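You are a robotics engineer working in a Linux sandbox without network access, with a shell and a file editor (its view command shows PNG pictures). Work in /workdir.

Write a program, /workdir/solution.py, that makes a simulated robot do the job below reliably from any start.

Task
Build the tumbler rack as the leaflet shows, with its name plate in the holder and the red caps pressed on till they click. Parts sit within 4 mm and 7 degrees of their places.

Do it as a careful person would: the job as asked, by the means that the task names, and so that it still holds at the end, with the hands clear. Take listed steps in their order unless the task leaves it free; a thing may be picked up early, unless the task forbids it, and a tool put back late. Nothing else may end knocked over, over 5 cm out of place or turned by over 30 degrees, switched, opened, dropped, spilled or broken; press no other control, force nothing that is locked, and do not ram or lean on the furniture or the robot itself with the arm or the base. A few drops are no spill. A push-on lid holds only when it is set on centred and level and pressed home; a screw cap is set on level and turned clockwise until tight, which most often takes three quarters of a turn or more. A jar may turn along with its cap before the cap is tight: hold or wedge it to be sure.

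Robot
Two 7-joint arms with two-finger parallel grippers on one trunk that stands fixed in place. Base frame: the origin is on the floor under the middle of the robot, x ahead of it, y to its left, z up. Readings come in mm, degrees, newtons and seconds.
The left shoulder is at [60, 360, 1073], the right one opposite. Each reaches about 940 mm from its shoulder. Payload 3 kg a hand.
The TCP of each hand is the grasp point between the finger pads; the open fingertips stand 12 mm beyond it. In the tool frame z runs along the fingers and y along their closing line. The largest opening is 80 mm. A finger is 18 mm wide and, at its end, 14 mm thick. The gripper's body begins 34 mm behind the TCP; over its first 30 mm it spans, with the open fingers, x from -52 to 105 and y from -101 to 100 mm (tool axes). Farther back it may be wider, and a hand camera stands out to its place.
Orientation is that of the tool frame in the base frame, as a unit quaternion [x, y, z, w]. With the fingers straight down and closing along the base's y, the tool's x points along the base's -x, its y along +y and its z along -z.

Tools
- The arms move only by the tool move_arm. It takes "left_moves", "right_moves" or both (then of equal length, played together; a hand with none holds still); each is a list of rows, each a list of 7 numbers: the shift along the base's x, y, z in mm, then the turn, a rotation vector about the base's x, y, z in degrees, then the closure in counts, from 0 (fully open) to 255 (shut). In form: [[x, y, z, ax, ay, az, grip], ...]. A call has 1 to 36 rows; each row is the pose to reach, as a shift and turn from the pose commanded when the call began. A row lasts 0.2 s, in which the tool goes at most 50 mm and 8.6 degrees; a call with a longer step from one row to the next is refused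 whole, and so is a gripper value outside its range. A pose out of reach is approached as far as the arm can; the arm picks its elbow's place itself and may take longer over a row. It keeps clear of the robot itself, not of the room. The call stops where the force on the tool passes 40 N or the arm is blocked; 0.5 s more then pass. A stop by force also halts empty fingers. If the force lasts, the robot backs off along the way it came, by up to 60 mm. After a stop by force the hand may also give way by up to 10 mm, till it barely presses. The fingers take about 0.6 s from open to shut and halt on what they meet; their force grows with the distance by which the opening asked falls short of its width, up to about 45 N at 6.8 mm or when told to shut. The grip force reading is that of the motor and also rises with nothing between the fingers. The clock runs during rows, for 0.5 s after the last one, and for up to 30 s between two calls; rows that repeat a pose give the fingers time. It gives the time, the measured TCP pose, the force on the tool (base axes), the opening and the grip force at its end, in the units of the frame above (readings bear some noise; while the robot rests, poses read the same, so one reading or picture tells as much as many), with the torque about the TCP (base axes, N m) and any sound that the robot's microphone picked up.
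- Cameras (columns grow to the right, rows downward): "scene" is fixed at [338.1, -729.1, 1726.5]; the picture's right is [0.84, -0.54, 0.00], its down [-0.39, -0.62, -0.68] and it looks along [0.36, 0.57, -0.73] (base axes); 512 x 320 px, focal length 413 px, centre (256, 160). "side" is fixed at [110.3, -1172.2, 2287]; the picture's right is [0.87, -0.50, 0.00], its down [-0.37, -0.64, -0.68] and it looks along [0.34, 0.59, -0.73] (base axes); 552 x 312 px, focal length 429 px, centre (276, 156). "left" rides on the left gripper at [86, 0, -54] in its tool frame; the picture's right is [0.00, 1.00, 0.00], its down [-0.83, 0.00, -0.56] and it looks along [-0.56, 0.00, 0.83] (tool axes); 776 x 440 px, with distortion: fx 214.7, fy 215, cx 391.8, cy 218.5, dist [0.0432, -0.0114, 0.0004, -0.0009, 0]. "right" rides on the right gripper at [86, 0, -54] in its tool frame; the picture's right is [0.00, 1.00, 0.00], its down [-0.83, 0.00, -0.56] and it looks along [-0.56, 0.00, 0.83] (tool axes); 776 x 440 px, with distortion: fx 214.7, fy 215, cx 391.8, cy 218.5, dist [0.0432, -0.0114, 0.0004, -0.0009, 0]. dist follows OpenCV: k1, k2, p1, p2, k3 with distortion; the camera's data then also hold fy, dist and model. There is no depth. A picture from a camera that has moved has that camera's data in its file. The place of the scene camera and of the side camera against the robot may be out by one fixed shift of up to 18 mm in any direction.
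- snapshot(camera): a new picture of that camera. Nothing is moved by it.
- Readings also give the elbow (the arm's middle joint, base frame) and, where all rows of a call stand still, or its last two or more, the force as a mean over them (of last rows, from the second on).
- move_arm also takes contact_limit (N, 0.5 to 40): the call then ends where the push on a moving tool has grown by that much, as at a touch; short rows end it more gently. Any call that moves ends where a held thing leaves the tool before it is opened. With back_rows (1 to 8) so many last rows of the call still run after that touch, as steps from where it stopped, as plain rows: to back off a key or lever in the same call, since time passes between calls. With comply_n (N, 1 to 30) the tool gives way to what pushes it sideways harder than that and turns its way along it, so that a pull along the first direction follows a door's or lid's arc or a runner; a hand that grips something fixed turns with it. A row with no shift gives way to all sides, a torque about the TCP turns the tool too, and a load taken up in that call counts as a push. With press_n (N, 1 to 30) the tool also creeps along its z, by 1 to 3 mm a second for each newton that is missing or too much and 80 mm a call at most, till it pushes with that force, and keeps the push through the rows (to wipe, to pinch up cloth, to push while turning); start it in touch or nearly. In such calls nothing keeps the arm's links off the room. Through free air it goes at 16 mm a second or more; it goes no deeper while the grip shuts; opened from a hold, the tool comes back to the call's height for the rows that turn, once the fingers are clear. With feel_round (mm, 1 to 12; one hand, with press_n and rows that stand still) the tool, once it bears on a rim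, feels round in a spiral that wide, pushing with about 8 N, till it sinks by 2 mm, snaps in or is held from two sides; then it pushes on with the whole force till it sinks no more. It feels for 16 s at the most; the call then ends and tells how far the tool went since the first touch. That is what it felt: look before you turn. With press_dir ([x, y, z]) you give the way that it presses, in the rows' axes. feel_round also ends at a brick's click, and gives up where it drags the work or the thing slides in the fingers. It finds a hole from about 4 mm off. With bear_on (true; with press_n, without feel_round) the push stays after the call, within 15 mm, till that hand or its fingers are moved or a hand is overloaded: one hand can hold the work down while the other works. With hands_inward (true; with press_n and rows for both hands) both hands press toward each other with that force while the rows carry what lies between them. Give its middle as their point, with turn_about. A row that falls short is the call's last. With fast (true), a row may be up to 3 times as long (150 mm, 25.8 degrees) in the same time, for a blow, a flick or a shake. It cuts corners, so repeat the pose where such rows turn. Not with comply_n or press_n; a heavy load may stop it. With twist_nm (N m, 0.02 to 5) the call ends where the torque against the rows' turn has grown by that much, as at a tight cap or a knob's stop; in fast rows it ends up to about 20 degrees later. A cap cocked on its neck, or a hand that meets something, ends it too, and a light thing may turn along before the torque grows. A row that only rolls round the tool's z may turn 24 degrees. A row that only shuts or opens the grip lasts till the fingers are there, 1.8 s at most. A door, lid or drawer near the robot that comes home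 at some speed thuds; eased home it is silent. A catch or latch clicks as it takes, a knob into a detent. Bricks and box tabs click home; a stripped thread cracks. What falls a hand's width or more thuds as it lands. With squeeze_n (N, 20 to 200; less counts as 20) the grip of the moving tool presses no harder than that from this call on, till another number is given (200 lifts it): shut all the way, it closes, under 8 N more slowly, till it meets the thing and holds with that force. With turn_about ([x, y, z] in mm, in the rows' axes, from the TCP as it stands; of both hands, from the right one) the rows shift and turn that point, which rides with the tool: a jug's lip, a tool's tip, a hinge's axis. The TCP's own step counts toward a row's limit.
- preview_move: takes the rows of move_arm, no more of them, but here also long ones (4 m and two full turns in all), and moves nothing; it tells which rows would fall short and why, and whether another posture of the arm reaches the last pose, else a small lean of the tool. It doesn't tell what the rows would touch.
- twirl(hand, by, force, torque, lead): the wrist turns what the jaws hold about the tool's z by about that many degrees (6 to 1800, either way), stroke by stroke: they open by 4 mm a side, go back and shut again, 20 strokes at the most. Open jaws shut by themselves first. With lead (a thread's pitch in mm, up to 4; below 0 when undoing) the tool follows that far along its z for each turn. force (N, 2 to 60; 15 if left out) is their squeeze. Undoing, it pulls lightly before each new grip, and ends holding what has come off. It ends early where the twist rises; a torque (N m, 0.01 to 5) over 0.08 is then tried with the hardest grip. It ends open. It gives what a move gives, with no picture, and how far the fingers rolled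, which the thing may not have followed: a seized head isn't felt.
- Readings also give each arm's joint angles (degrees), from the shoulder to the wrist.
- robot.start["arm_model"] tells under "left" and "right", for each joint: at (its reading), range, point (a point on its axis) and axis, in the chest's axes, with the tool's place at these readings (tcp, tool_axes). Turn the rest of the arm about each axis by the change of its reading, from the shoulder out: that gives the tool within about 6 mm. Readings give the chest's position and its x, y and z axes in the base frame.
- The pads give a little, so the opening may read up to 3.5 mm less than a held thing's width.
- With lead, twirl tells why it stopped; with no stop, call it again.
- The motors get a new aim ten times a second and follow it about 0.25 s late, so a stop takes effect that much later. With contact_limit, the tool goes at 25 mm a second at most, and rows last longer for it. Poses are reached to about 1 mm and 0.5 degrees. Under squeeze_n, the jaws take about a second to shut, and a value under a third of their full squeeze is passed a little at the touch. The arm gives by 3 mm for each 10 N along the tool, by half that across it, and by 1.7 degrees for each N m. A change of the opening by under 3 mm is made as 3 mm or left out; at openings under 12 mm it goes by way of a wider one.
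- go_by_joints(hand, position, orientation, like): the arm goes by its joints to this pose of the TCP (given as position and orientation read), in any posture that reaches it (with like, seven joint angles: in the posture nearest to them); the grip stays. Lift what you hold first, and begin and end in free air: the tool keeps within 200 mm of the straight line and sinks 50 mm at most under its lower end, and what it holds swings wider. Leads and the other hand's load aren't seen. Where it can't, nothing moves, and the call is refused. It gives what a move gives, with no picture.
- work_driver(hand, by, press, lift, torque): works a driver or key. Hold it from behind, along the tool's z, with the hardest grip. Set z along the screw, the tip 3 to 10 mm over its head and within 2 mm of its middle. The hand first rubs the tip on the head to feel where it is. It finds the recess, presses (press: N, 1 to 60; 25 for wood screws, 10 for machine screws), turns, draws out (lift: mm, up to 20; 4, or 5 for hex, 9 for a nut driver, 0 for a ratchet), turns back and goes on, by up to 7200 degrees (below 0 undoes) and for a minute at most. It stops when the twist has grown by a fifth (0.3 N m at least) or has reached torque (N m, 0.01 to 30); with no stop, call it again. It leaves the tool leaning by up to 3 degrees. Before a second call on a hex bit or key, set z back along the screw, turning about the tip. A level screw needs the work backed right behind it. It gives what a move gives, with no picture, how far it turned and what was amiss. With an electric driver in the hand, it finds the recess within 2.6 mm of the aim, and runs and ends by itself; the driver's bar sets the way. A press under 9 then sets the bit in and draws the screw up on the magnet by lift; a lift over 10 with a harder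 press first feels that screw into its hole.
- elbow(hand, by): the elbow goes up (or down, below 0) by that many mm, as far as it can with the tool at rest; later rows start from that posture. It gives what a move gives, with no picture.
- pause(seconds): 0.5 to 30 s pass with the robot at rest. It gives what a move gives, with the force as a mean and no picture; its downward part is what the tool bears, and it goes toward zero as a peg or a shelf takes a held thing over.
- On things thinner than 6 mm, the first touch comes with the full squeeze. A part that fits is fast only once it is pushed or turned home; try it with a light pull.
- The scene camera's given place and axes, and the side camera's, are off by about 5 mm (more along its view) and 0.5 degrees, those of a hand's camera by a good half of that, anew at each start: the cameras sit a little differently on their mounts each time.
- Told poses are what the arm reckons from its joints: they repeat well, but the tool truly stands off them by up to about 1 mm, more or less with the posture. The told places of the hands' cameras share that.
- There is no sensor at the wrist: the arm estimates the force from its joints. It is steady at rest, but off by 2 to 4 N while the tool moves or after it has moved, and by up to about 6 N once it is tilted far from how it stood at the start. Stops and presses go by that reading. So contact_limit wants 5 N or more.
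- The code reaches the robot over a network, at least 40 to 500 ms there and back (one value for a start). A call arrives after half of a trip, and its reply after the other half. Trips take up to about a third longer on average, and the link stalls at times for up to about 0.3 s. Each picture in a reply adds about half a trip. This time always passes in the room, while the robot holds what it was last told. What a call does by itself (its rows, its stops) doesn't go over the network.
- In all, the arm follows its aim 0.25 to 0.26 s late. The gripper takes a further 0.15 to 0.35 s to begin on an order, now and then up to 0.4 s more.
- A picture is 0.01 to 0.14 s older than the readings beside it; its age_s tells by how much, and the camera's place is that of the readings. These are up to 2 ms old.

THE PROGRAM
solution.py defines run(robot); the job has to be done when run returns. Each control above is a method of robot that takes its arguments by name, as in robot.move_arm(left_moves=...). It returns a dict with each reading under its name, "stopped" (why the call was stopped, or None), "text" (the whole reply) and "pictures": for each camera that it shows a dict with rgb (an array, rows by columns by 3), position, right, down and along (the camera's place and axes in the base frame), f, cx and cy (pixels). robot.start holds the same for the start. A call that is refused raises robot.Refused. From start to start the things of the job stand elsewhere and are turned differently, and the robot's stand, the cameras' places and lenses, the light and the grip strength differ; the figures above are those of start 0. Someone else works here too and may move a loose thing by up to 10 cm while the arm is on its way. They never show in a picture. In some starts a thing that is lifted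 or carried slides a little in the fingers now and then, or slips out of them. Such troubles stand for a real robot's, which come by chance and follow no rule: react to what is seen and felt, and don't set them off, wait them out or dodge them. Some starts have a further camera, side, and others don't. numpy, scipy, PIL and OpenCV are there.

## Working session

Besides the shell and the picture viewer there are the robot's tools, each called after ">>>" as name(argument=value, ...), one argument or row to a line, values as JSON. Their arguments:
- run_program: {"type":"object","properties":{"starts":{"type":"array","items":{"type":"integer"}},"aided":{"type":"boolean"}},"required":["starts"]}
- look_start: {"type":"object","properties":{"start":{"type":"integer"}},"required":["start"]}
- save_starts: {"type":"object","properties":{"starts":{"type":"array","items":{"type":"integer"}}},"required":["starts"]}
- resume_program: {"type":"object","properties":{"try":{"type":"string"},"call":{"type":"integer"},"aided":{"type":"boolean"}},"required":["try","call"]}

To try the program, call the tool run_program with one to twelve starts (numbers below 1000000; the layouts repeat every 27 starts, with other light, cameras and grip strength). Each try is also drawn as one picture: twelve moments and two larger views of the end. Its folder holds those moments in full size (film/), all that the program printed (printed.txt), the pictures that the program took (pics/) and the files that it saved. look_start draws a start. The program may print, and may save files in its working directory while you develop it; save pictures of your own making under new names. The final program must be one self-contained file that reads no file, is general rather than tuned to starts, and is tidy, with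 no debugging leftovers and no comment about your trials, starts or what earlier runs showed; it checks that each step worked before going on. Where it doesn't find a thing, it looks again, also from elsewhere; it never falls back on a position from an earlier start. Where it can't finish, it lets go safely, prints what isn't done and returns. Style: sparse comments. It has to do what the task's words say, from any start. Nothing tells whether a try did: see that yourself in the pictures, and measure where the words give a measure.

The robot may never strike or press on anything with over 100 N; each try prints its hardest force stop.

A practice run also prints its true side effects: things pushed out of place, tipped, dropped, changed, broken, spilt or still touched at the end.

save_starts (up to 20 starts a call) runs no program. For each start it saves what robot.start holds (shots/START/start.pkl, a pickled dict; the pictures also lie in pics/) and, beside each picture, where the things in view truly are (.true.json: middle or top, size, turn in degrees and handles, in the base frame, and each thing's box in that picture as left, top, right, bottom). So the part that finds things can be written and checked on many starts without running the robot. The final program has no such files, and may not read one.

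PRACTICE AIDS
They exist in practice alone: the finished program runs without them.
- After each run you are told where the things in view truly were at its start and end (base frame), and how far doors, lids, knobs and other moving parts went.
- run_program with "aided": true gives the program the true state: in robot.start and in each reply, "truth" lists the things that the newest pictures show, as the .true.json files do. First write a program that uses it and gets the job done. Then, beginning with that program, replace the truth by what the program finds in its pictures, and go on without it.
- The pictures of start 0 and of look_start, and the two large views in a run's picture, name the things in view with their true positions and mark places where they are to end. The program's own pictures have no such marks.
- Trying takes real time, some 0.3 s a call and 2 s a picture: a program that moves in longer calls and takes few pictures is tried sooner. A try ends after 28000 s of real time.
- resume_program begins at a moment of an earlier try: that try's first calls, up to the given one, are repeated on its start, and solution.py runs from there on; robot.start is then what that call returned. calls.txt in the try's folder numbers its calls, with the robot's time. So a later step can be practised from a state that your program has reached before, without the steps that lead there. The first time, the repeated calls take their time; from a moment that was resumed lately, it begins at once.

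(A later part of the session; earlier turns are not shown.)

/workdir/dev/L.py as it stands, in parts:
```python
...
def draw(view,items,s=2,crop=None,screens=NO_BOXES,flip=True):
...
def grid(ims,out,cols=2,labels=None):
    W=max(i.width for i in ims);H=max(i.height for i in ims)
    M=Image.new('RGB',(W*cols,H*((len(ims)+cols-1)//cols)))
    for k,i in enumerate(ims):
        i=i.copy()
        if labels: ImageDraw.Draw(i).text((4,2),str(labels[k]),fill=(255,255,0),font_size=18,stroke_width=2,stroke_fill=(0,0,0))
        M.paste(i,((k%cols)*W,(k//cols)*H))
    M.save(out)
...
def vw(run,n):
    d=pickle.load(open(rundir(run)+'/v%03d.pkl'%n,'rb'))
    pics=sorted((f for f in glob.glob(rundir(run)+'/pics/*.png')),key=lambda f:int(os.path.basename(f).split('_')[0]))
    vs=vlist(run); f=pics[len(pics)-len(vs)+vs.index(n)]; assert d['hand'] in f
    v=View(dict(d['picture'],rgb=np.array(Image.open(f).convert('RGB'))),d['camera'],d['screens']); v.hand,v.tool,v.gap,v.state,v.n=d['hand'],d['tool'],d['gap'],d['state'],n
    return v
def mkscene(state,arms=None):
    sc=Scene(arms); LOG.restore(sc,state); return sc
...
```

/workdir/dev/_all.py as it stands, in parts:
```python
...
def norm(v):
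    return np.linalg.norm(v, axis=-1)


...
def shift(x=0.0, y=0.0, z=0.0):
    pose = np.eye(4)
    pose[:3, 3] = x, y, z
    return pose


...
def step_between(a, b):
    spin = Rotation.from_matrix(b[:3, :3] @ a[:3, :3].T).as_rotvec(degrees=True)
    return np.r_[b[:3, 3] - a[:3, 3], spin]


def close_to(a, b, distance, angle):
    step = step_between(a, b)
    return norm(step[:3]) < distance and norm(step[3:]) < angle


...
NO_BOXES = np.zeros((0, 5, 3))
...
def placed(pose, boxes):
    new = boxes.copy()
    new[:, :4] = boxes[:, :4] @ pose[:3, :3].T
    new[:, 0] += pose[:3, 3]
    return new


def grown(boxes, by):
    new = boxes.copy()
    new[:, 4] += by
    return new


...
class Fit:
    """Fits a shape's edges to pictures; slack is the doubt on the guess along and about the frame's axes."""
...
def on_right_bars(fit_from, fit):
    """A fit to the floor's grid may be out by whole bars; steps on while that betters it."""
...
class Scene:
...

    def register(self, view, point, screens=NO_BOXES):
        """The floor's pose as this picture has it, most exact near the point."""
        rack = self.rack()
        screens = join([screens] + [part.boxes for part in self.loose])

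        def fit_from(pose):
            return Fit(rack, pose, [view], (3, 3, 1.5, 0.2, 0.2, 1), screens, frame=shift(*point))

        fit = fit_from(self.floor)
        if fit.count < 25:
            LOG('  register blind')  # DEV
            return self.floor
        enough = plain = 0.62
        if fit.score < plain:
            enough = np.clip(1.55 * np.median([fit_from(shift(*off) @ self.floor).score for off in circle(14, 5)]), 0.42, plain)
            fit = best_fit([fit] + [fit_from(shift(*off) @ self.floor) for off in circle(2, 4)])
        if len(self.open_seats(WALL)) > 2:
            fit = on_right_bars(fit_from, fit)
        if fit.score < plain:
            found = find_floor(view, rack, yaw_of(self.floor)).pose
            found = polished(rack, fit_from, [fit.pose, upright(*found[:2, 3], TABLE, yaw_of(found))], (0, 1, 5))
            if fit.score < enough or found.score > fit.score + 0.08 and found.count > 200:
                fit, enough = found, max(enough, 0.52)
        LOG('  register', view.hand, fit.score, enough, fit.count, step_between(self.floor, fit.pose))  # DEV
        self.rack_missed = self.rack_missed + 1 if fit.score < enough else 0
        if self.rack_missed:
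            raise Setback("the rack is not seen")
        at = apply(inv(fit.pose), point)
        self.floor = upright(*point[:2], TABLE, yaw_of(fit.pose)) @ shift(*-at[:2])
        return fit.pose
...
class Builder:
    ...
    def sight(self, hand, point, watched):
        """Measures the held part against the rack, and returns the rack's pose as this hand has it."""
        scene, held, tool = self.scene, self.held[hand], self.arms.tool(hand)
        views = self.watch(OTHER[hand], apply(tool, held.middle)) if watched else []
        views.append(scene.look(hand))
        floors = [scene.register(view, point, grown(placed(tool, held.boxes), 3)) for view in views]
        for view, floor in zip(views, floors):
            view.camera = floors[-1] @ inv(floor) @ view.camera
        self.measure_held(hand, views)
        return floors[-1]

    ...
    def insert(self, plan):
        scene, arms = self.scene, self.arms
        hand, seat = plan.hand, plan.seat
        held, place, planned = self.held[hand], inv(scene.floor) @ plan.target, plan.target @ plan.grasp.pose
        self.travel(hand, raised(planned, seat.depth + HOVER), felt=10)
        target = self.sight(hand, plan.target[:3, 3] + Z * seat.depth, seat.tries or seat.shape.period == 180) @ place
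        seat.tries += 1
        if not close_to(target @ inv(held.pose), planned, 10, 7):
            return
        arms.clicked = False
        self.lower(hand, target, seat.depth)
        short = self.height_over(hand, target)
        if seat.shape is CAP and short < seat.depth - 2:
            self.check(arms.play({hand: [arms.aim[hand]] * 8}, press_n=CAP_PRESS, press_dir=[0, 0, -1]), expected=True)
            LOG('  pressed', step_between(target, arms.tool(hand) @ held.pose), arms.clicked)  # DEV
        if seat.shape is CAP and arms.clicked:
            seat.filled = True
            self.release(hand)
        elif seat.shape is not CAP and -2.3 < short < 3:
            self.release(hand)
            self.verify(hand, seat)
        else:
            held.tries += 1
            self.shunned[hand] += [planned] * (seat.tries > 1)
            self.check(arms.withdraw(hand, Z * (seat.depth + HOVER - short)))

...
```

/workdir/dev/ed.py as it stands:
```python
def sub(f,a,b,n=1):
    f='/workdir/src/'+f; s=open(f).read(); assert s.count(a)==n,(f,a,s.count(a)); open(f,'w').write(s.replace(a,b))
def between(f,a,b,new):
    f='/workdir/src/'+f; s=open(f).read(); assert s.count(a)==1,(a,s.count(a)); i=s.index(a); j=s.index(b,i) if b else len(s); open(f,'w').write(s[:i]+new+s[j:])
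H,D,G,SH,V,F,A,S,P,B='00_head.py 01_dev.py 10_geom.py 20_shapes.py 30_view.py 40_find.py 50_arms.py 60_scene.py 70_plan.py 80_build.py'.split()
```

```bash
cd /workdir && cat src/00_head.py src/30_view.py src/50_arms.py
```

```text
"""Builds the tumbler rack: name plate, posts, walls, lower and upper dividers, caps.

Lengths are in mm and angles in degrees; poses are 4x4 matrices in the base frame.
"""
import collections
import contextlib
import copy
import functools
import heapq
import itertools
import re

import cv2
import numpy as np
from scipy import ndimage
from scipy.optimize import least_squares
from scipy.spatial.transform import Rotation

X, Y, Z = np.eye(3)
TABLE = 740.0
HANDS = ("right", "left")
OTHER = {"left": "right", "right": "left"}
SIDE = {"left": 1, "right": -1}


class Setback(Exception):
    """A step did not work out; it may be tried again after a new look."""


# ---------------------------------------------------------------- pictures

COLOURS = {"tan": (40, 22, 0.13, 0.62), "red": (2, 13, 0.3, 1), "green": (135, 35, 0.25, 1),
           "yellow": (47, 14, 0.5, 1), "blue": (220, 25, 0.3, 1)}  # hue, its spread, least and most saturation
MOUNT = shift(86, 0, -54) @ turn(Y * -34.16) @ turn(Z * 90)
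FINGER = ((9, 12, 0, 12.3), (9, 14, -8, 0), (10, 17, -13, -8), (10.5, 21.5, -18, -13), (10.5, 26, -36, -18))
PALM = join([box(-18, 18, -102, 102, -52, -34), box(-26, 26, -104, 104, -126, -52), box(-53, -26, -20, 20, -88, -46.5),
             box(26, 80, -10, 10, -98, -66), placed(MOUNT, box(-22, 22, -13, 13, -25, -2)), box(-46, 46, -46, 46, -260, -100)])


def finger_boxes(gap):
    return join(box(-half, half, side * gap / 2, side * (gap / 2 + thick), z0, z1) for side in (-1, 1) for half, thick, z0, z1 in FINGER)


@functools.cache
def hand_boxes(gap):
    return join([finger_boxes(gap), PALM])


class View:
    def __init__(self, picture, camera, screens=NO_BOXES):
        self.picture, self.camera, self.screens = picture, camera, screens
        self.rgb = cv2.GaussianBlur(np.asarray(picture["rgb"], np.float32), (0, 0), 0.6)

    def hsv(self):
        high, low = self.rgb.max(-1), self.rgb.min(-1)
        grey = self.rgb[(high < 235) & (high > 70) & (high - low < 0.2 * high)]
        cast = np.median(grey / grey.mean(-1, keepdims=True), 0) if len(grey) else 1
        return cv2.cvtColor(np.float32(self.rgb / cast / 255), cv2.COLOR_RGB2HSV).transpose(2, 0, 1)

    def mask(self, colour):
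        hue, saturation, value = self.hsv
        middle, spread, least, most = COLOURS[colour]
        return (abs(wrap(hue - middle)) < spread) & (saturation > least) & (saturation <= most) & (value > 0.06)

    def rays(self):
        """Unit rays in the camera's frame, one for each block of 2 x 2 pixels."""
        picture = self.picture
        lens = np.array([[picture["f"], 0, picture["cx"]], [0, picture["fy"], picture["cy"]], [0, 0, 1.0]])
        pixels = np.mgrid[1:self.rgb.shape[0]:2, 1:self.rgb.shape[1]:2][::-1].reshape(2, -1).T.astype(float)
        flat = cv2.undistortPoints(pixels[:, None].copy(), lens, np.array(picture["dist"]))[:, 0]
        return unit(np.c_[flat, np.ones(len(flat))])

    def distances(self, boxes):
        """Per pixel, the distance to the nearest of the boxes."""
        rows, columns = self.rgb.shape[:2]
        free = free_sight(self.eye, self.rays @ self.camera[:3, :3].T, boxes).reshape(rows // 2, -1)
        return cv2.resize(free, (columns, rows), interpolation=cv2.INTER_NEAREST)

    def shows(self, boxes):
        return self.distances(boxes) < 2000

    @property
    def eye(self):
        return self.camera[:3, 3]

    def project(self, points):
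        """Pixels of the points, and which of them lie in the picture."""
        local = (points - self.eye) @ self.camera[:3, :3]
        depth = np.maximum(local[..., 2], 1e-3)
        x, y = np.clip(local[..., 0] / depth, -3, 3), np.clip(local[..., 1] / depth, -3, 3)
        k1, k2, p1, p2, k3 = self.picture["dist"]
        r2 = x * x + y * y
        bulge = 1 + r2 * (k1 + r2 * (k2 + r2 * k3))
        u = self.picture["f"] * (x * bulge + 2 * p1 * x * y + p2 * (r2 + 2 * x * x))
        v = self.picture["fy"] * (y * bulge + p1 * (r2 + 2 * y * y) + 2 * p2 * x * y)
        u, v = u + self.picture["cx"] - 0.5, v + self.picture["cy"] - 0.5
        rows, columns = self.rgb.shape[:2]
        return np.stack([u, v], -1), (depth > 10) & (r2 < 3.6) & (u > 4) & (u < columns - 5) & (v > 4) & (v < rows - 5)

    def sees(self, points, screens=NO_BOXES):
        pixels, clear = self.project(points)
        clear[clear] = ~hidden(points[clear], self.eye, join([self.screens, screens]))
        return pixels, clear


def sample(image, pixels):
    flat = pixels.reshape(-1, 2).astype(np.float32)
    padded = np.resize(flat, (-(-max(len(flat), 1) // 512), 512, 2))
    values = cv2.remap(image, padded, None, cv2.INTER_LINEAR, borderMode=cv2.BORDER_REPLICATE)
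    return values.reshape(-1, *image.shape[2:])[:len(flat)].reshape(*pixels.shape[:-1], *image.shape[2:])


def visible_edges(view, shape, pose, screens):
    edges = placed_edges(pose, shape.edges)
    sight = unit(view.eye - edges[:, :3])
    first, second = (sight * edges[:, 6:9]).sum(1), (sight * edges[:, 9:12]).sum(1)
    index = np.nonzero((np.maximum(first, second) > 0.05) & view.project(edges[:, :3])[1]
                       & (np.abs((sight * edges[:, 3:6]).sum(1)) < 0.97))[0]
    lifted = edges[index, :3] + 0.5 * (edges[index, 6:9] + edges[index, 9:12])
    return index[~hidden(lifted, view.eye, join([view.screens, screens, placed(pose, shape.boxes)]))]


class Trace:
    """The picture's edges that lie near the edges of a shape."""

    def __init__(self, view, shape, pose, index, reach):
        edges = placed_edges(pose, shape.edges[index])
        self.view, self.index, self.points = view, index, shape.edges[index, :3]
        self.pixels = view.project(edges[:, :3])[0]
        along = unit(view.project(edges[:, :3] + 0.2 * edges[:, 3:6])[0] - self.pixels)
        self.normals = np.c_[-along[:, 1], along[:, 0]]
        inward = view.project(edges[:, :3] - 0.2 * edges[:, 9:12])[0] - self.pixels
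        self.normals *= np.where((inward * self.normals).sum(1) < 0, -1, 1)[:, None]
        offsets = np.arange(-2 * reach - 2, 2 * reach + 3) / 2
        profile = sample(view.rgb, self.pixels[:, None] + offsets[:, None] * self.normals[:, None])
        change = profile[:, 2:] - profile[:, :-2]
        slope = np.where(edges[:, 12:] != 0, edges[:, 12:] * change.mean(-1), norm(change) / 3 ** 0.5)
        before, here, after = slope[:, :-2], slope[:, 1:-1], slope[:, 2:]
        peak = (here > before) & (here >= after) & (here > 3) & (here > 0.25 * here.max(1, keepdims=True, initial=0))
        self.found = np.where(peak, offsets[2:-2] + 0.25 * (after - before) / np.maximum(2 * here - before - after, 1e-6), 1e3)
        self.strength = np.clip(here / 10, 0, 1)

    def misses(self, pose):
        """Per sample: how far the nearest edge lies from it in pixels, and how plain that edge is."""
        now = ((self.view.project(apply(pose, self.points))[0] - self.pixels) * self.normals).sum(1)
        best = np.abs(self.found - now[:, None]).argmin(1)
        rows = np.arange(len(best))
        return self.found[rows, best] - now, self.strength[rows, best]

    def slopes(self, pose, pivot):
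        points = apply(pose, self.points)
        pixels = self.view.project(points[:, None] + np.vstack([np.zeros(3), 0.1 * np.eye(3)]))[0]
        by_shift = ((pixels[:, 1:] - pixels[:, :1]) * self.normals[:, None]).sum(-1) / 0.1
        return np.hstack([by_shift, np.radians(np.cross(points - pivot, by_shift))])


class Fit:
    """Fits a shape's edges to pictures; slack is the doubt on the guess along and about the frame's axes."""

    def __init__(self, shape, guess, views, slack, screens=NO_BOXES, reaches=(5, 3, 2), frame=None, play=0.3):
        frame = shift(*guess[:3, 3]) if frame is None else frame
        axes = np.kron(np.eye(2), frame[:3, :3])
        prior = np.diag(1 / np.r_[slack, np.full(3 * len(views), play)] ** 2)
        state, pose, normal = np.zeros(len(prior)), guess, prior
        for reach in reaches:
            traces = [Trace(v, shape, pose, visible_edges(v, shape, pose, screens), reach) for v in views]
            for width in (0.7 * reach, 0.5 * reach, 0.35 * reach, 0.25 * reach):
                normal, pull = prior.copy(), -prior @ state
                for k, trace in enumerate(traces):
                    own = np.r_[0:6, 6 + 3 * k:9 + 3 * k]
                    seen = moved(pose, state[own[6:]])
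                    miss, strength = trace.misses(seen)
                    slopes = trace.slopes(seen, frame[:3, 3] + axes[:3, :3] @ state[:3])
                    slopes = np.hstack([slopes @ axes, slopes[:, :3]])
                    weight = strength / (1 + (miss / width) ** 2) ** 2 / max(width, 1.0) ** 2
                    normal[np.ix_(own, own)] += slopes.T @ (slopes * weight[:, None])
                    pull[own] += slopes.T @ (weight * miss)
                state += np.linalg.solve(normal, pull)
                pose = moved(frame, axes @ state[:6]) @ inv(frame) @ guess
        self.pose, self.traces, self.state = pose, traces, state
        self.doubt = np.sqrt(np.diag(np.linalg.inv(normal))[:6])
        hits = [trace.misses(moved(pose, state[6 + 3 * k:9 + 3 * k])) for k, trace in enumerate(traces)]
        hits = [np.minimum(1, 2 * strength) * np.exp(-(miss / 0.9) ** 2) for miss, strength in hits]
        self.scores = [h.sum() / max(len(h), 12) for h in hits]
        self.count = sum(len(h) for h in hits)
        self.score = sum(h.sum() for h in hits) / max(self.count, 20)


# ---------------------------------------------------------------- arms

SHOULDER = {hand: np.array([60.0, 360.0 * side, 1073.0]) for hand, side in SIDE.items()}
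FULL_STRETCH = 719.3
OPEN = 80.0
GIVE = 0.66  # mm for each newton of a press
WRIST = join(placed(shift(88) @ turn(Y * angle), box(-43, 43, -50, 128, -18, 18)) for angle in (0, 45, 90, 135))


def wrist_of(hand, tool):
    axis = tool[:3, 2]
    behind = tool[:3, 3] - 207 * axis
    toward = SHOULDER[hand] - behind
    return behind + 88 * unit(toward - axis * (toward @ axis))


def spare_reach(hand, tool):
    return FULL_STRETCH - norm(wrist_of(hand, tool) - SHOULDER[hand])


def elbow_of(hand, wrist):
    span = SHOULDER[hand] - wrist
    return wrist + 0.55 * span + Z * np.sqrt(max(0.0, 393 ** 2 - (0.55 * norm(span)) ** 2))


def wrist_angles(hand, tool):
    """Estimates of the forearm's twist and of the tool's roll, each from the middle of its range."""
    forearm = unit(tool[:3, 3] - 207 * tool[:3, 2] + 90 * Z - elbow_of(hand, wrist_of(hand, tool)))
    toward, under = -forearm @ tool[:3, :3], unit(forearm * forearm[2] - Z)
    twist = np.arccos(np.clip(tool[:3, 2] @ under / max(norm(toward[:2]), 1e-6), -1, 1))
    return np.degrees(twist), wrap(SIDE[hand] * np.degrees(np.arctan2(toward[1], toward[0])) + 45)


def arm_boxes(hand, tool):
    """Rough boxes round the wrist and the forearm."""
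    wrist, behind = wrist_of(hand, tool), tool[:3, 3] - 207 * tool[:3, 2]
    boxes = []
    for a, b, half in ((behind, wrist, 46), (wrist, elbow_of(hand, wrist), 50)):
        along = unit(b - a)
        across = unit(np.cross(along, Z + 1e-3))
        boxes.append([(a + b) / 2, along, across, np.cross(along, across), [norm(b - a) / 2 + 35, half + 20, half]])
    return np.array(boxes)


def wrist_boxes(hand, tool, last_joint=None):
    """The forearm's end, which stands out to one side; the last joint's angle is estimated unless given."""
    x, y, _ = apply(inv(tool), wrist_of(hand, tool))
    return placed(tool @ upright(0, 0, -207, np.degrees(np.arctan2(y, x)) if last_joint is None else -last_joint), WRIST)


def lean_and_heading(hand, tool):
    """Splits a tool's turn; the heading is counted the way round that the wrist can go."""
    lean = unit(np.cross(-Z, tool[:3, 2])) * np.degrees(np.arccos(np.clip(-tool[2, 2], -1, 1)))
    out = tool[:3, 3] - SHOULDER[hand]
    easy = np.degrees(np.arctan2(out[1], out[0])) - 45 * SIDE[hand]
    about = easy + SIDE[hand] * wrist_angles(hand, tool)[1]
    return np.r_[lean, about + wrap(yaw_of(turn(-lean) @ tool) + 180 - about)]


def way(hand, poses, stride=45.0, twist=8.0):
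    """Evenly spaced poses along the legs between the given ones, without the first."""
    steps = []
    for a, b in zip(poses, poses[1:]):
        start, end = (np.r_[pose[:3, 3], lean_and_heading(hand, pose)] for pose in (a, b))
        change = end - start
        count = int(max(norm(change[:3]) / stride, (norm(change[3:6]) + abs(change[6])) / twist)) + 1
        for k in range(1, count + 1):
            at = start + change * k / count
            steps.append(shift(*at[:3]) @ turn(at[3:6]) @ tool_at((0, 0, 0), at[6]))
    return steps


def halting(hand, poses, stride=45.0):
    """Like way, with a halt at each pose so that no corner is cut."""
    legs = [way(hand, leg, stride) for leg in zip(poses, poses[1:]) if not close_to(*leg, 0.5, 0.5)]
    return [pose for leg in legs for pose in leg + leg[-1:]]


class Arms:
    def __init__(self, robot):
        self.robot, self.reading = robot, robot.start
        self.aim = {hand: self.tool(hand) for hand in HANDS}
        self.opening = {hand: OPEN for hand in HANDS}
        self.clicked = False
        self.sunk = dict.fromkeys(HANDS, 0.0)  # how far a press has left the robot's aim below the tool

    def tool(self, hand):
        pose = shift(*self.reading[hand + "_position"])
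        pose[:3, :3] = Rotation.from_quat(self.reading[hand + "_orientation"]).as_matrix()
        return pose

    def gap(self, hand):
        return self.reading[hand + "_finger_gap"]

    def force(self, hand):
        return np.array(self.reading[hand + "_force"])

    def boxes(self, hand):
        return join([placed(self.tool(hand), hand_boxes(self.gap(hand))), arm_boxes(hand, self.tool(hand))])

    def rows(self, hand, poses):
        counts = int(round(255 * (1 - self.opening[hand] / OPEN)))
        rows, spin = [], np.zeros(3)
        for pose in poses:
            step = step_between(self.aim[hand], pose)
            spin = min(step[3:], step[3:] - 360 * unit(step[3:]), key=lambda same, last=spin: norm(same - last))
            rows.append([*map(float, step[:3]), *map(float, spin), counts])
        return rows

    def call(self, control, **arguments):
        try:
            self.reading = getattr(self.robot, control)(**arguments)
        except self.robot.Refused as refusal:
            raise Setback(f"a move was refused ({refusal})") from refusal
        self.clicked |= bool(re.search("heard:.*(snap|click)", self.reading["text"]))

    def play(self, poses, **options):
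        """Runs the poses given for each hand; returns why it stopped early, or None."""
        length = max(len(p) for p in poses.values())
        poses = {hand: p + p[-1:] * (length - len(p)) for hand, p in poses.items()}
        size = 36 if all(close_to(self.aim[hand], pose, np.inf, 160) for hand, p in poses.items() for pose in p) else 20
        for first in range(0, length, size):
            batch = {hand: p[first:first + size] for hand, p in poses.items()}
            self.call("move_arm", **{hand + "_moves": self.rows(hand, p) for hand, p in batch.items()}, **options)
            stopped = self.reading["stopped"]
            LOG.move(self, batch, options)  # DEV
            for hand, p in batch.items():
                lag = step_between(p[-1], self.tool(hand))
                lost = stopped or norm(lag[:3]) > 2.5 or norm(lag[3:]) > 1.2
                self.aim[hand] = moved(p[-1], lag * (1.0 if lost else 0.3))
                self.sunk[hand] += GIVE * options.get("press_n", 0)
            if stopped:
                return stopped
        return None

    def move(self, hand, *poses, stride=45.0, **options):
        return self.play({hand: way(hand, [self.aim[hand], *poses], stride)}, **options)

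    def move_exactly(self, hand, *poses, **options):
        """Moves on from where the tool is read to be, which takes out its standing lag."""
        self.aim[hand] = self.tool(hand)
        return self.move(hand, *poses, **options)

    def withdraw(self, hand, step):
        sunk, self.sunk[hand] = self.sunk[hand], 0.0
        return self.move_exactly(hand, moved(self.tool(hand), step + sunk * Z), stride=45 if sunk else 20)

    def move_both(self, poses):
        return self.play({hand: way(hand, [self.aim[hand], *p]) for hand, p in poses.items()})

    def nudge(self, hand, step, **options):
        return self.move(hand, moved(self.aim[hand], np.asarray(step, float)), **options)

    def grip(self, hand, opening):
        self.opening[hand] = float(np.clip(opening, 0, OPEN))
        self.play({hand: [self.aim[hand]]})

    def unwind(self, hand):
        """Brings a twisted arm back to its easy posture; the tool ends where it is."""
        if abs(np.array(self.reading[hand + "_joint angles"])[[2, 4]]).max() > 55:
            with contextlib.suppress(Setback):
                self.call("go_by_joints", hand=hand, position=self.reading[hand + "_position"],
                          orientation=self.reading[hand + "_orientation"], like=[0, -5, 0, 135, 0, 50, 0])
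            self.aim[hand] = self.tool(hand)
            LOG('  unwound', hand, self.reading[hand + "_joint angles"])  # DEV

    def can_follow(self, hand, poses):
        steps = way(hand, [self.aim[hand], *poses], 250, 40)
        try:
            text = self.robot.preview_move(**{hand + "_moves": self.rows(hand, steps)})["text"]
        except self.robot.Refused as refusal:
            LOG('  refused', refusal)  # DEV
            return False
        if "short" in text: LOG('  preview', len(steps), text[:600])  # DEV
        return "short" not in text
```

```bash
cd /workdir/dev && cat > t60.py <<'E'
from L import *
run='033_start23'
ims=[]
for n in (654,655):
    v=vw(run,n); sc=mkscene(v.state)
    rack=sc.rack()
    pt=np.array([598.2,73.1,855])
    fit=Fit(rack,sc.floor,[v],(3,3,1.5,.2,.2,1),NO_BOXES,frame=shift(*pt))
    print(n,fit.score,fit.count,step_between(sc.floor,fit.pose))
    ims.append(draw(v,[(rack,fit.pose)],1.6))
grid(ims,'/workdir/v/a.png',1)
E
python3 t60.py
```

```text
654 0.6766725272136465 1321 [-0.24 -0.23  0.68 -0.06  0.05  0.08]
655 0.39353856727139847 509 [ 0.11 -0.41  0.89 -0.08 -0.21 -0.33]
```

View /workdir/v/a.png

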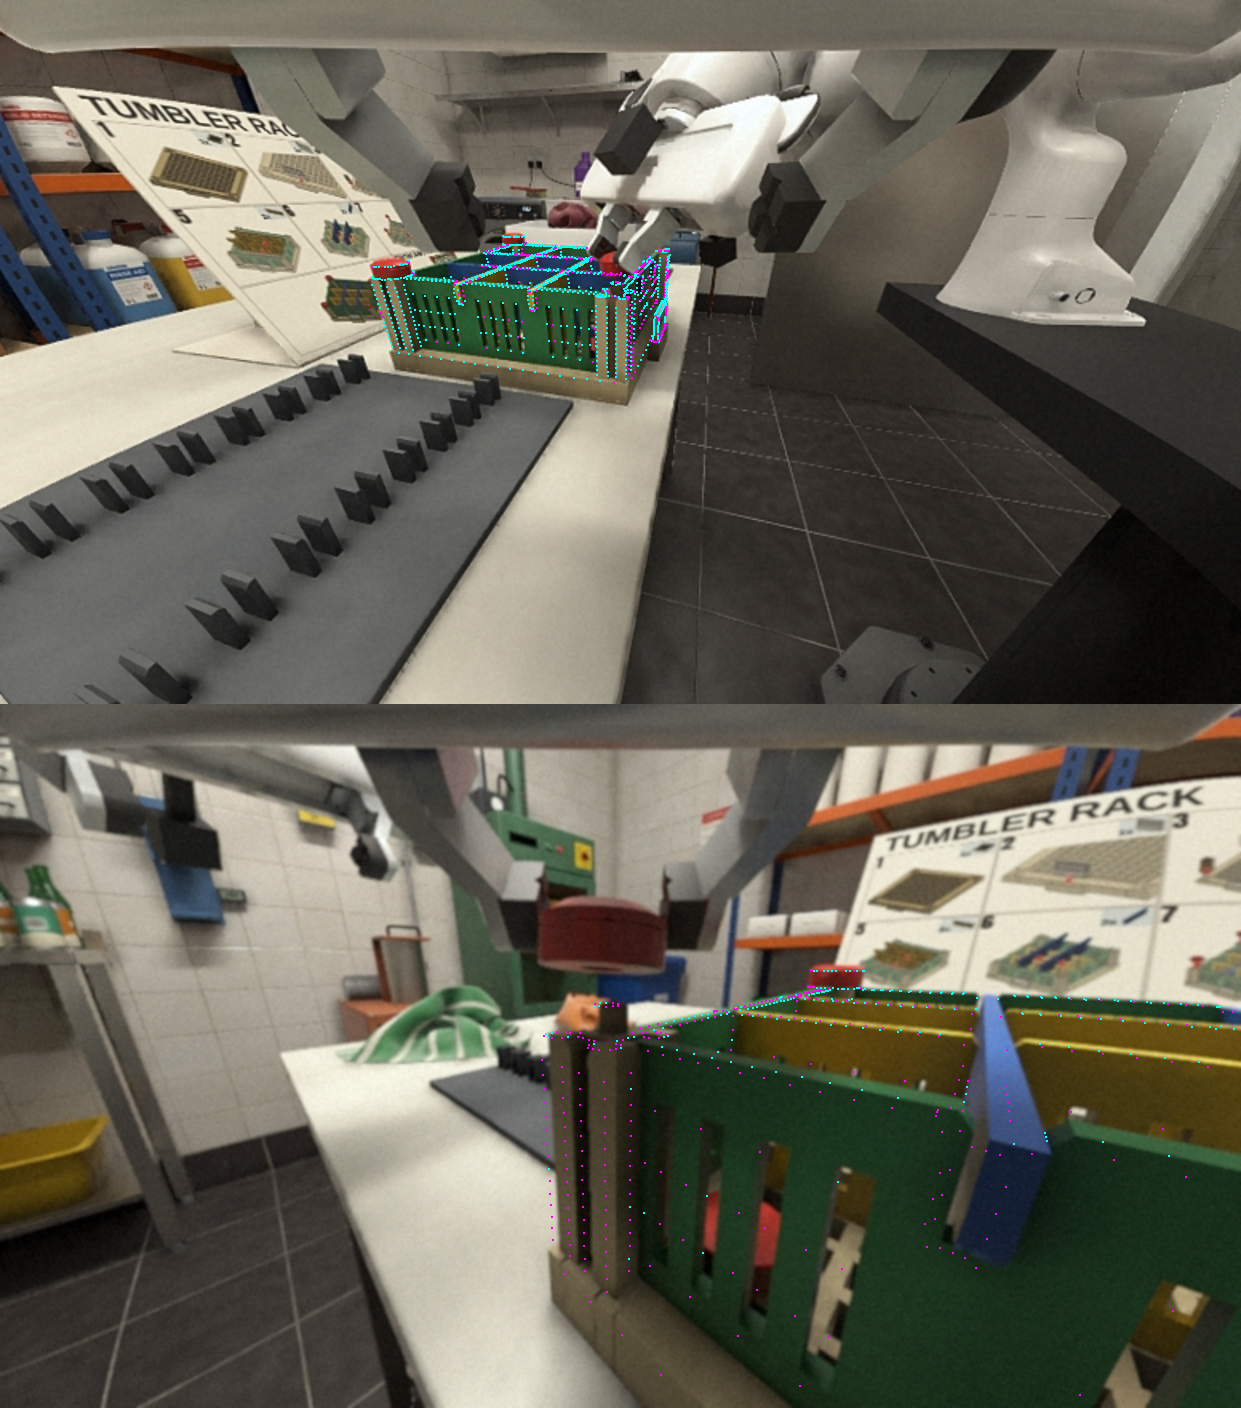

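```bash
cd /workdir && python3 - <<'E'
import sys; sys.path.insert(0,'/workdir/dev')
from ed import *
sub(S,'''    def register(self, view, point, screens=NO_BOXES):
''','''    def register(self, view, point, screens=NO_BOXES, just_seen=False):
''')
sub(S,'''            fit = on_right_bars(fit_from, fit)
        if fit.score < plain:
''','''            fit = on_right_bars(fit_from, fit)
        if just_seen and fit.score > 0.4 and close_to(fit.pose, self.floor, 5, 1.5):
            enough = 0.4
        elif fit.score < plain:
''')
sub(B,'''        floors = [scene.register(view, point, grown(placed(tool, held.boxes), 3)) for view in views]
''','''        floors = [scene.register(view, point, grown(placed(tool, held.boxes), 3), view is not views[0]) for view in views]
''')
sub(B,'''        target = self.sight(hand, plan.target[:3, 3] + Z * seat.depth, seat.tries or seat.shape.period == 180) @ place
        seat.tries += 1
''','''        seat.tries += 1
        target = self.sight(hand, plan.target[:3, 3] + Z * seat.depth, seat.tries > 1 or seat.shape.period == 180) @ place
''')
E
grep -h -B1 "SETBACK the rack is not seen" runs/0[23]*/log.txt | grep register | wc -l
# cases where a watch view was followed by the own view: how did the own view score and how far off was it
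python3 - <<'E'
import glob,re,numpy as np
rows=[]
for f in sorted(glob.glob('/workdir/runs/0[23]*/log.txt')):
    L=open(f).read().split('\n')
    for a,b in zip(L,L[1:]):
        if a.startswith('  register') and b.startswith('  register') and 'blind' not in a+b:
            t=b.replace('[',' ').replace(']',' ').split()
            if len(t)==11: rows.append((f.split('/')[3],*map(float,t[2:])))
r=np.array([x[1:] for x in rows]); print(len(r))
print('score pct',np.percentile(r[:,0],[0,1,5,25,50]))
d=np.linalg.norm(r[:,3:6],axis=1); print('off pct',np.percentile(d,[50,90,99,100]))
for x,dd in zip(rows,d):
    if x[1]<0.56 or dd>4.5: print(x)
E
```

```text
8
362
score pct [0.46   0.4822 0.6    0.7    0.75  ]
off pct [1.03440804 1.79998047 2.90385633 3.33916157]
('023_start59', 0.51, 0.42, 81.0, 0.0, 0.8, 0.0, 0.0, 0.0, -0.2)
('023_start59', 0.52, 0.42, 84.0, -0.2, 1.3, 0.2, 0.0, 0.0, -0.4)
('025_start52', 0.47, 0.42, 1307.0, -0.1, 1.2, 1.3, 0.1, -0.1, 0.2)
('025_start52', 0.46, 0.42, 1264.0, 1.1, 2.1, 1.0, 0.0, 0.1, 0.1)
('025_start52', 0.55, 0.42, 1262.0, -0.0, 0.3, 0.8, -0.1, 0.2, -0.1)
('025_start52', 0.47, 0.42, 1166.0, 0.4, -0.8, 1.1, 0.1, -0.2, 0.0)
('025_start52', 0.46, 0.42, 1197.0, 0.3, -0.6, 0.6, 0.1, 0.0, -0.0)
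('033_start23', 0.52, 0.53, 496.0, 1.6, -1.9, 0.7, -0.1, -0.3, 0.1)
('033_start23', 0.5, 0.53, 506.0, 2.1, -2.0, 0.6, -0.1, -0.3, 0.3)
('033_start23', 0.49, 0.52, 506.0, 2.5, -1.6, 0.4, -0.1, -0.3, 0.5)
('033_start23', 0.5, 0.52, 508.0, 2.2, -2.2, 0.6, -0.1, -0.3, 0.2)
```

```bash
cd /workdir && cat src/10_geom.py src/20_shapes.py
```

```text
# ---------------------------------------------------------------- geometry

def norm(v):
    return np.linalg.norm(v, axis=-1)


def unit(v):
    v = np.asarray(v, float)
    return v / np.maximum(norm(v), 1e-9)[..., None]


def shift(x=0.0, y=0.0, z=0.0):
    pose = np.eye(4)
    pose[:3, 3] = x, y, z
    return pose


def turn(vector):
    pose = np.eye(4)
    pose[:3, :3] = cv2.Rodrigues(np.radians(np.asarray(vector, float)))[0]
    return pose


def upright(x, y, z, yaw=0.0):
    return shift(x, y, z) @ turn(Z * yaw)


def inv(pose):
    back = np.eye(4)
    back[:3, :3] = pose[:3, :3].T
    back[:3, 3] = -pose[:3, :3].T @ pose[:3, 3]
    return back


def apply(pose, points):
    return np.asarray(points, float) @ pose[:3, :3].T + pose[:3, 3]


def moved(pose, step):
    """The pose shifted by step[:3] and turned about its own origin by step[3:]."""
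    new = pose.copy()
    new[:3, 3] += step[:3]
    if len(step) > 3:
        new[:3, :3] = turn(step[3:6])[:3, :3] @ pose[:3, :3]
    return new


def step_between(a, b):
    spin = Rotation.from_matrix(b[:3, :3] @ a[:3, :3].T).as_rotvec(degrees=True)
    return np.r_[b[:3, 3] - a[:3, 3], spin]


def close_to(a, b, distance, angle):
    step = step_between(a, b)
    return norm(step[:3]) < distance and norm(step[3:]) < angle


def raised(pose, by):
    return shift(z=by) @ pose


def yaw_of(pose):
    return np.degrees(np.arctan2(pose[1, 0], pose[0, 0]))


def tilt_of(pose):
    return np.degrees(np.arccos(np.clip(pose[2, 2], -1, 1)))


def wrap(angle, period=360.0):
    return (angle + period / 2) % period - period / 2


def tool_at(point, heading=0.0, pitch=0.0):
    """A tool pose with the camera facing along heading and the fingers pitched that way."""
    return upright(*point, heading) @ turn(Y * (180 - pitch))


def box(x0, x1, y0, y1, z0, z1):
    """A box as rows: middle, its three axes, half sizes."""
    low, high = np.array([x0, y0, z0], float), np.array([x1, y1, z1], float)
    return np.vstack([(low + high) / 2, np.eye(3), np.abs(high - low) / 2])[None]


NO_BOXES = np.zeros((0, 5, 3))
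CORNERS = np.array(list(itertools.product((-1, 1), repeat=3)), float)


def join(groups):
    return np.concatenate([NO_BOXES, *groups])


def placed(pose, boxes):
    new = boxes.copy()
    new[:, :4] = boxes[:, :4] @ pose[:3, :3].T
    new[:, 0] += pose[:3, 3]
    return new


def grown(boxes, by):
    new = boxes.copy()
    new[:, 4] += by
    return new


def corners(boxes):
    return (boxes[:, None, 0] + (CORNERS * boxes[:, None, 4]) @ boxes[:, 1:4]).reshape(-1, 3)


def clearances(a, b, enough=40.0):
    """For each box of a, a lower bound on its distance from the boxes of b, by separating axes."""
    span_a = np.einsum("nij,ni->nj", np.abs(a[:, 1:4]), a[:, 4])
    span_b = np.einsum("nij,ni->nj", np.abs(b[:, 1:4]), b[:, 4])
    apart = (np.abs(a[:, None, 0] - b[None, :, 0]) - span_a[:, None] - span_b[None]).max(-1)
    least = np.full(len(a), float(enough))
    i, j = np.nonzero(apart < enough)
    if len(i):
        a, b = a[i], b[j]
        between = b[:, 0] - a[:, 0]
        crossed = np.cross(a[:, 1:4, None], b[:, None, 1:4]).reshape(-1, 9, 3)
        axes = unit(np.concatenate([a[:, 1:4], b[:, 1:4], crossed + 1e-6, between[:, None] + 1e-6], 1))
        gap = np.abs(np.einsum("nkj,nj->nk", axes, between))
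        for one in (a, b):
            gap -= np.einsum("nki,ni->nk", np.abs(axes @ one[:, 1:4].transpose(0, 2, 1)), one[:, 4])
        np.minimum.at(least, i, np.maximum(gap.max(1), apart[i, j]))
    return least


def clearance(a, b, enough=40.0):
    return clearances(a, b, enough).min()


def free_sight(eye, rays, boxes):
    """How far each unit ray from the eye goes before it meets a box."""
    free = np.full(len(rays), 5000, np.float32)
    for middle, *axes, half in boxes:
        to_box, axes = middle - eye, np.array(axes)
        tangent = to_box @ to_box - half @ half
        near = np.nonzero(rays @ to_box > (np.sqrt(tangent) if tangent > 0 else -np.inf))[0]
        if len(near):
            start, way = -axes @ to_box, rays[near] @ axes.T + 1e-9
            t0, t1 = (-half - start) / way, (half - start) / way
            enter, leave = np.minimum(t0, t1).max(1), np.maximum(t0, t1).min(1)
            free[near] = np.minimum(free[near], np.where((enter < leave) & (enter > 0), enter, np.inf))
    return free


def hidden(points, eye, boxes):
    return free_sight(eye, unit(points - eye), boxes) < norm(points - eye)


def inside(points, boxes):
    within = np.zeros(len(points), bool)
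    for middle, *axes, half in boxes:
        within |= (np.abs((points - middle) @ np.array(axes).T) < half).all(1)
    return within


# ---------------------------------------------------------------- the parts
# Each part has its origin in the middle of its underside. An edge sample is a row of
# point, tangent, the normals of its two faces, and 1 where the first face is the brighter.

POST_PITCH, NOTCH, GRID = 118.0, 118.0 / 3, 216 / 11
FLOOR_TOP, TENON, POST_TOP, PEG_TOP = 24.0, 18.0, 98.0, 107.0
MAT_TOP = 8.0


def edge(a, b, first, second, spacing, brighter=0):
    a, b = np.array(a, float), np.array(b, float)
    count = max(1, int(norm(b - a) / spacing))
    points = a + (b - a) * ((np.arange(count) + 1) / (count + 1))[:, None]
    return np.hstack([points, np.tile(np.r_[unit(b - a), unit(first), unit(second), brighter], (count, 1))])


def rim(outline, z, facing, spacing, brighter=0):
    """The edges round a level face; the outline has the face on its left."""
    rows = []
    for a, b in zip(outline, np.roll(outline, -1, 0)):
        outward = np.cross([b[0] - a[0], b[1] - a[1], 0], Z)
        rows.append(edge([*a, z], [*b, z], Z * facing, outward, spacing, brighter))
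    return np.vstack(rows)


def ribs(outline, z0, z1, spacing):
    rows = []
    for a, b, c in zip(np.roll(outline, 1, 0), np.array(outline), np.roll(outline, -1, 0)):
        before, after = np.cross([*(b - a), 0], Z), np.cross([*(c - b), 0], Z)
        if np.cross(before, after)[2] > 0:
            rows.append(edge([*b, z0], [*b, z1], before, after, spacing))
    return np.vstack(rows)


def prism(outline, z0, z1, spacing):
    return np.vstack([rim(outline, z0, -1, spacing), rim(outline, z1, 1, spacing), ribs(outline, z0, z1, spacing)])


def rectangle(x0, x1, y0, y1):
    return [(x0, y0), (x1, y0), (x1, y1), (x0, y1)]


def square(half, x=0.0, y=0.0):
    return rectangle(x - half, x + half, y - half, y + half)


def circle(radius, count):
    angles = np.arange(count) * 2 * np.pi / count
    return np.c_[np.cos(angles), np.sin(angles)] * radius / np.cos(np.pi / count)


def fourfold(points):
    return [(x * c - y * s, x * s + y * c) for c, s in ((1, 0), (0, 1), (-1, 0), (0, -1)) for x, y in points]


def placed_edges(pose, edges):
    new = edges.copy()
    new[:, :12] = (edges[:, :12].reshape(-1, 3) @ pose[:3, :3].T).reshape(-1, 12)
    new[:, :3] += pose[:3, 3]
    return new


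class Shape:
    """Edges to fit, boxes to keep clear of, skin points that show the colour and halo points that do not."""

    def __init__(self, name, colour, edges, boxes, period=360, skin=None, halo=np.zeros((0, 3))):
        self.name, self.colour, self.period, self.halo = name, colour, period, halo
        self.edges, self.boxes = np.vstack(edges), join(boxes)
        self.low, self.high = corners(self.boxes).min(0), corners(self.boxes).max(0)
        self.middle, self.size = (self.low + self.high) / 2, self.high - self.low
        some = self.edges[np.linspace(0, len(self.edges) - 1, 48).astype(int)]
        self.skin = some[:, :3] - some[:, 6:9] - some[:, 9:12] if skin is None else skin

    def swung(self, vector, pivot=None):
        pivot = self.middle if pivot is None else pivot
        return shift(*pivot) @ turn(vector) @ shift(*-pivot)


def face_band(half, z0, z1, spacing):
    return apply(turn(X * 90), rim(rectangle(-half, half, z0, z1), 0, 1, spacing)[:, :3])


def floor_shape():
    bars = np.arange(-6, 7) * GRID
    gaps = [(max(a + 3, -108), min(b - 3, 108)) for a, b in zip(bars, bars[1:])]
    holes = [rectangle(*u, *v) for u in gaps for v in gaps if min(abs(sum(u)), abs(sum(v))) < 200]
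    holes += [square(8.9, *at) for at in square(POST_PITCH)]
    edges = [rim(hole[::-1], FLOOR_TOP, 1, 8, 1) for hole in holes] + [rim(square(135), FLOOR_TOP, 1, 14)]
    return Shape("rack floor", "tan", edges, [box(-135, 135, -135, 135, 0, FLOOR_TOP), HOLDER.boxes])


def post_shape():
    def section(groove):
        return fourfold([(14, -14), (14, -groove), (8, -groove), (8, groove), (14, groove)])
    edges = [rim(section(5.9), POST_TOP, 1, 2.5), rim(section(3.9), TENON, -1, 3), rim(circle(4, 12), PEG_TOP, 1, 9),
             ribs(section(3.9), TENON, POST_TOP - 3, 5), ribs(square(8), 3, TENON, 4)]
    boxes = [box(-14, 14, -14, 14, TENON, POST_TOP), box(-8, 8, -8, 8, 0, TENON), box(-5, 5, -5, 5, POST_TOP, PEG_TOP)]
    return Shape("corner post", "tan", edges, boxes, 90)


def panel_shape(name, colour, half_outline, thickness, window_top, boxes):
    outline = half_outline + [(-x, z) for x, z in half_outline[::-1]]
    half = thickness / 2
    edges = [rim(outline, side * half, side, 5) for side in (-1, 1)] + [ribs(outline, -half, half, 1.6)]
    for x in np.add.outer([-75.3, 0, 75.3], [-21, -7, 7, 21]).ravel():
        edges += [rim(rectangle(x - 3, x + 3, 12, window_top)[::-1], side * half, side, 20) for side in (-1, 1)]
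    return Shape(name, colour, [placed_edges(turn(X * 90), np.vstack(edges))], boxes, 180,
                 face_band(105, 3, 75, 14), face_band(max(outline)[0] + 6, -7, 85, 20))


def notch(mouth, bottom):
    lead = mouth + 3.5 * np.sign(bottom - mouth)
    side = [(5.2, mouth), (3.2, lead), (3.2, bottom)]
    return [(NOTCH + x, z) for x, z in side] + [(NOTCH - x, z) for x, z in side[::-1]]


DIVIDER_END = [(112, 0), (114, 3.5), (114, 59), (124, 59), (126, 62), (126, 78)]
DIVIDER_BOXES = [box(-114, 114, -2.5, 2.5, 0, 59), box(-126, 126, -2.5, 2.5, 59, 78)]
HOLDER = Shape("holder", "tan", [rim(rectangle(-146, -138, -31, 31)[::-1], FLOOR_TOP, 1, 3, 1)],
               [box(-149, -135, -34, 34, 0, FLOOR_TOP)])
FLOOR = floor_shape()
POST = post_shape()
WALL = panel_shape("rack wall", "green", [(107, 0), (109, 3.5), (109, 79)] + notch(79, 57), 6, 63,
                   [box(-109, 109, -3, 3, 0, 79)])
LOWER = panel_shape("lower divider", "yellow", DIVIDER_END + notch(78, 38), 5, 62, DIVIDER_BOXES)
UPPER = panel_shape("upper divider", "blue", notch(0, 40)[::-1] + DIVIDER_END, 5, 62, DIVIDER_BOXES)
PLATE = Shape("name plate", "white", [prism(rectangle(-30, 30, -2.5, 2.5), 0, 50, 2.4)],
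              [box(-30, 30, -2.5, 2.5, 0, 50)], 180, face_band(27, 3, 47, 6), face_band(38, -8, 58, 9))
CAP = Shape("post cap", "red", [rim(circle(17, 40), 0, -1, 9), rim(circle(17, 40), 12, 1, 9)],
            [placed(turn(Z * a), box(-16.6, 16.6, -6.9, 6.9, 0, 14)) for a in (0, 45, 90, 135)], 0)
MAT = Shape("mat", None, [prism(rectangle(-149, 149, -129, 129), 0, MAT_TOP, 6)], [box(-149, 149, -129, 129, 0, MAT_TOP)])
PANELS = (WALL, LOWER, UPPER)
STEPS = (PLATE, POST, *PANELS, CAP)
```

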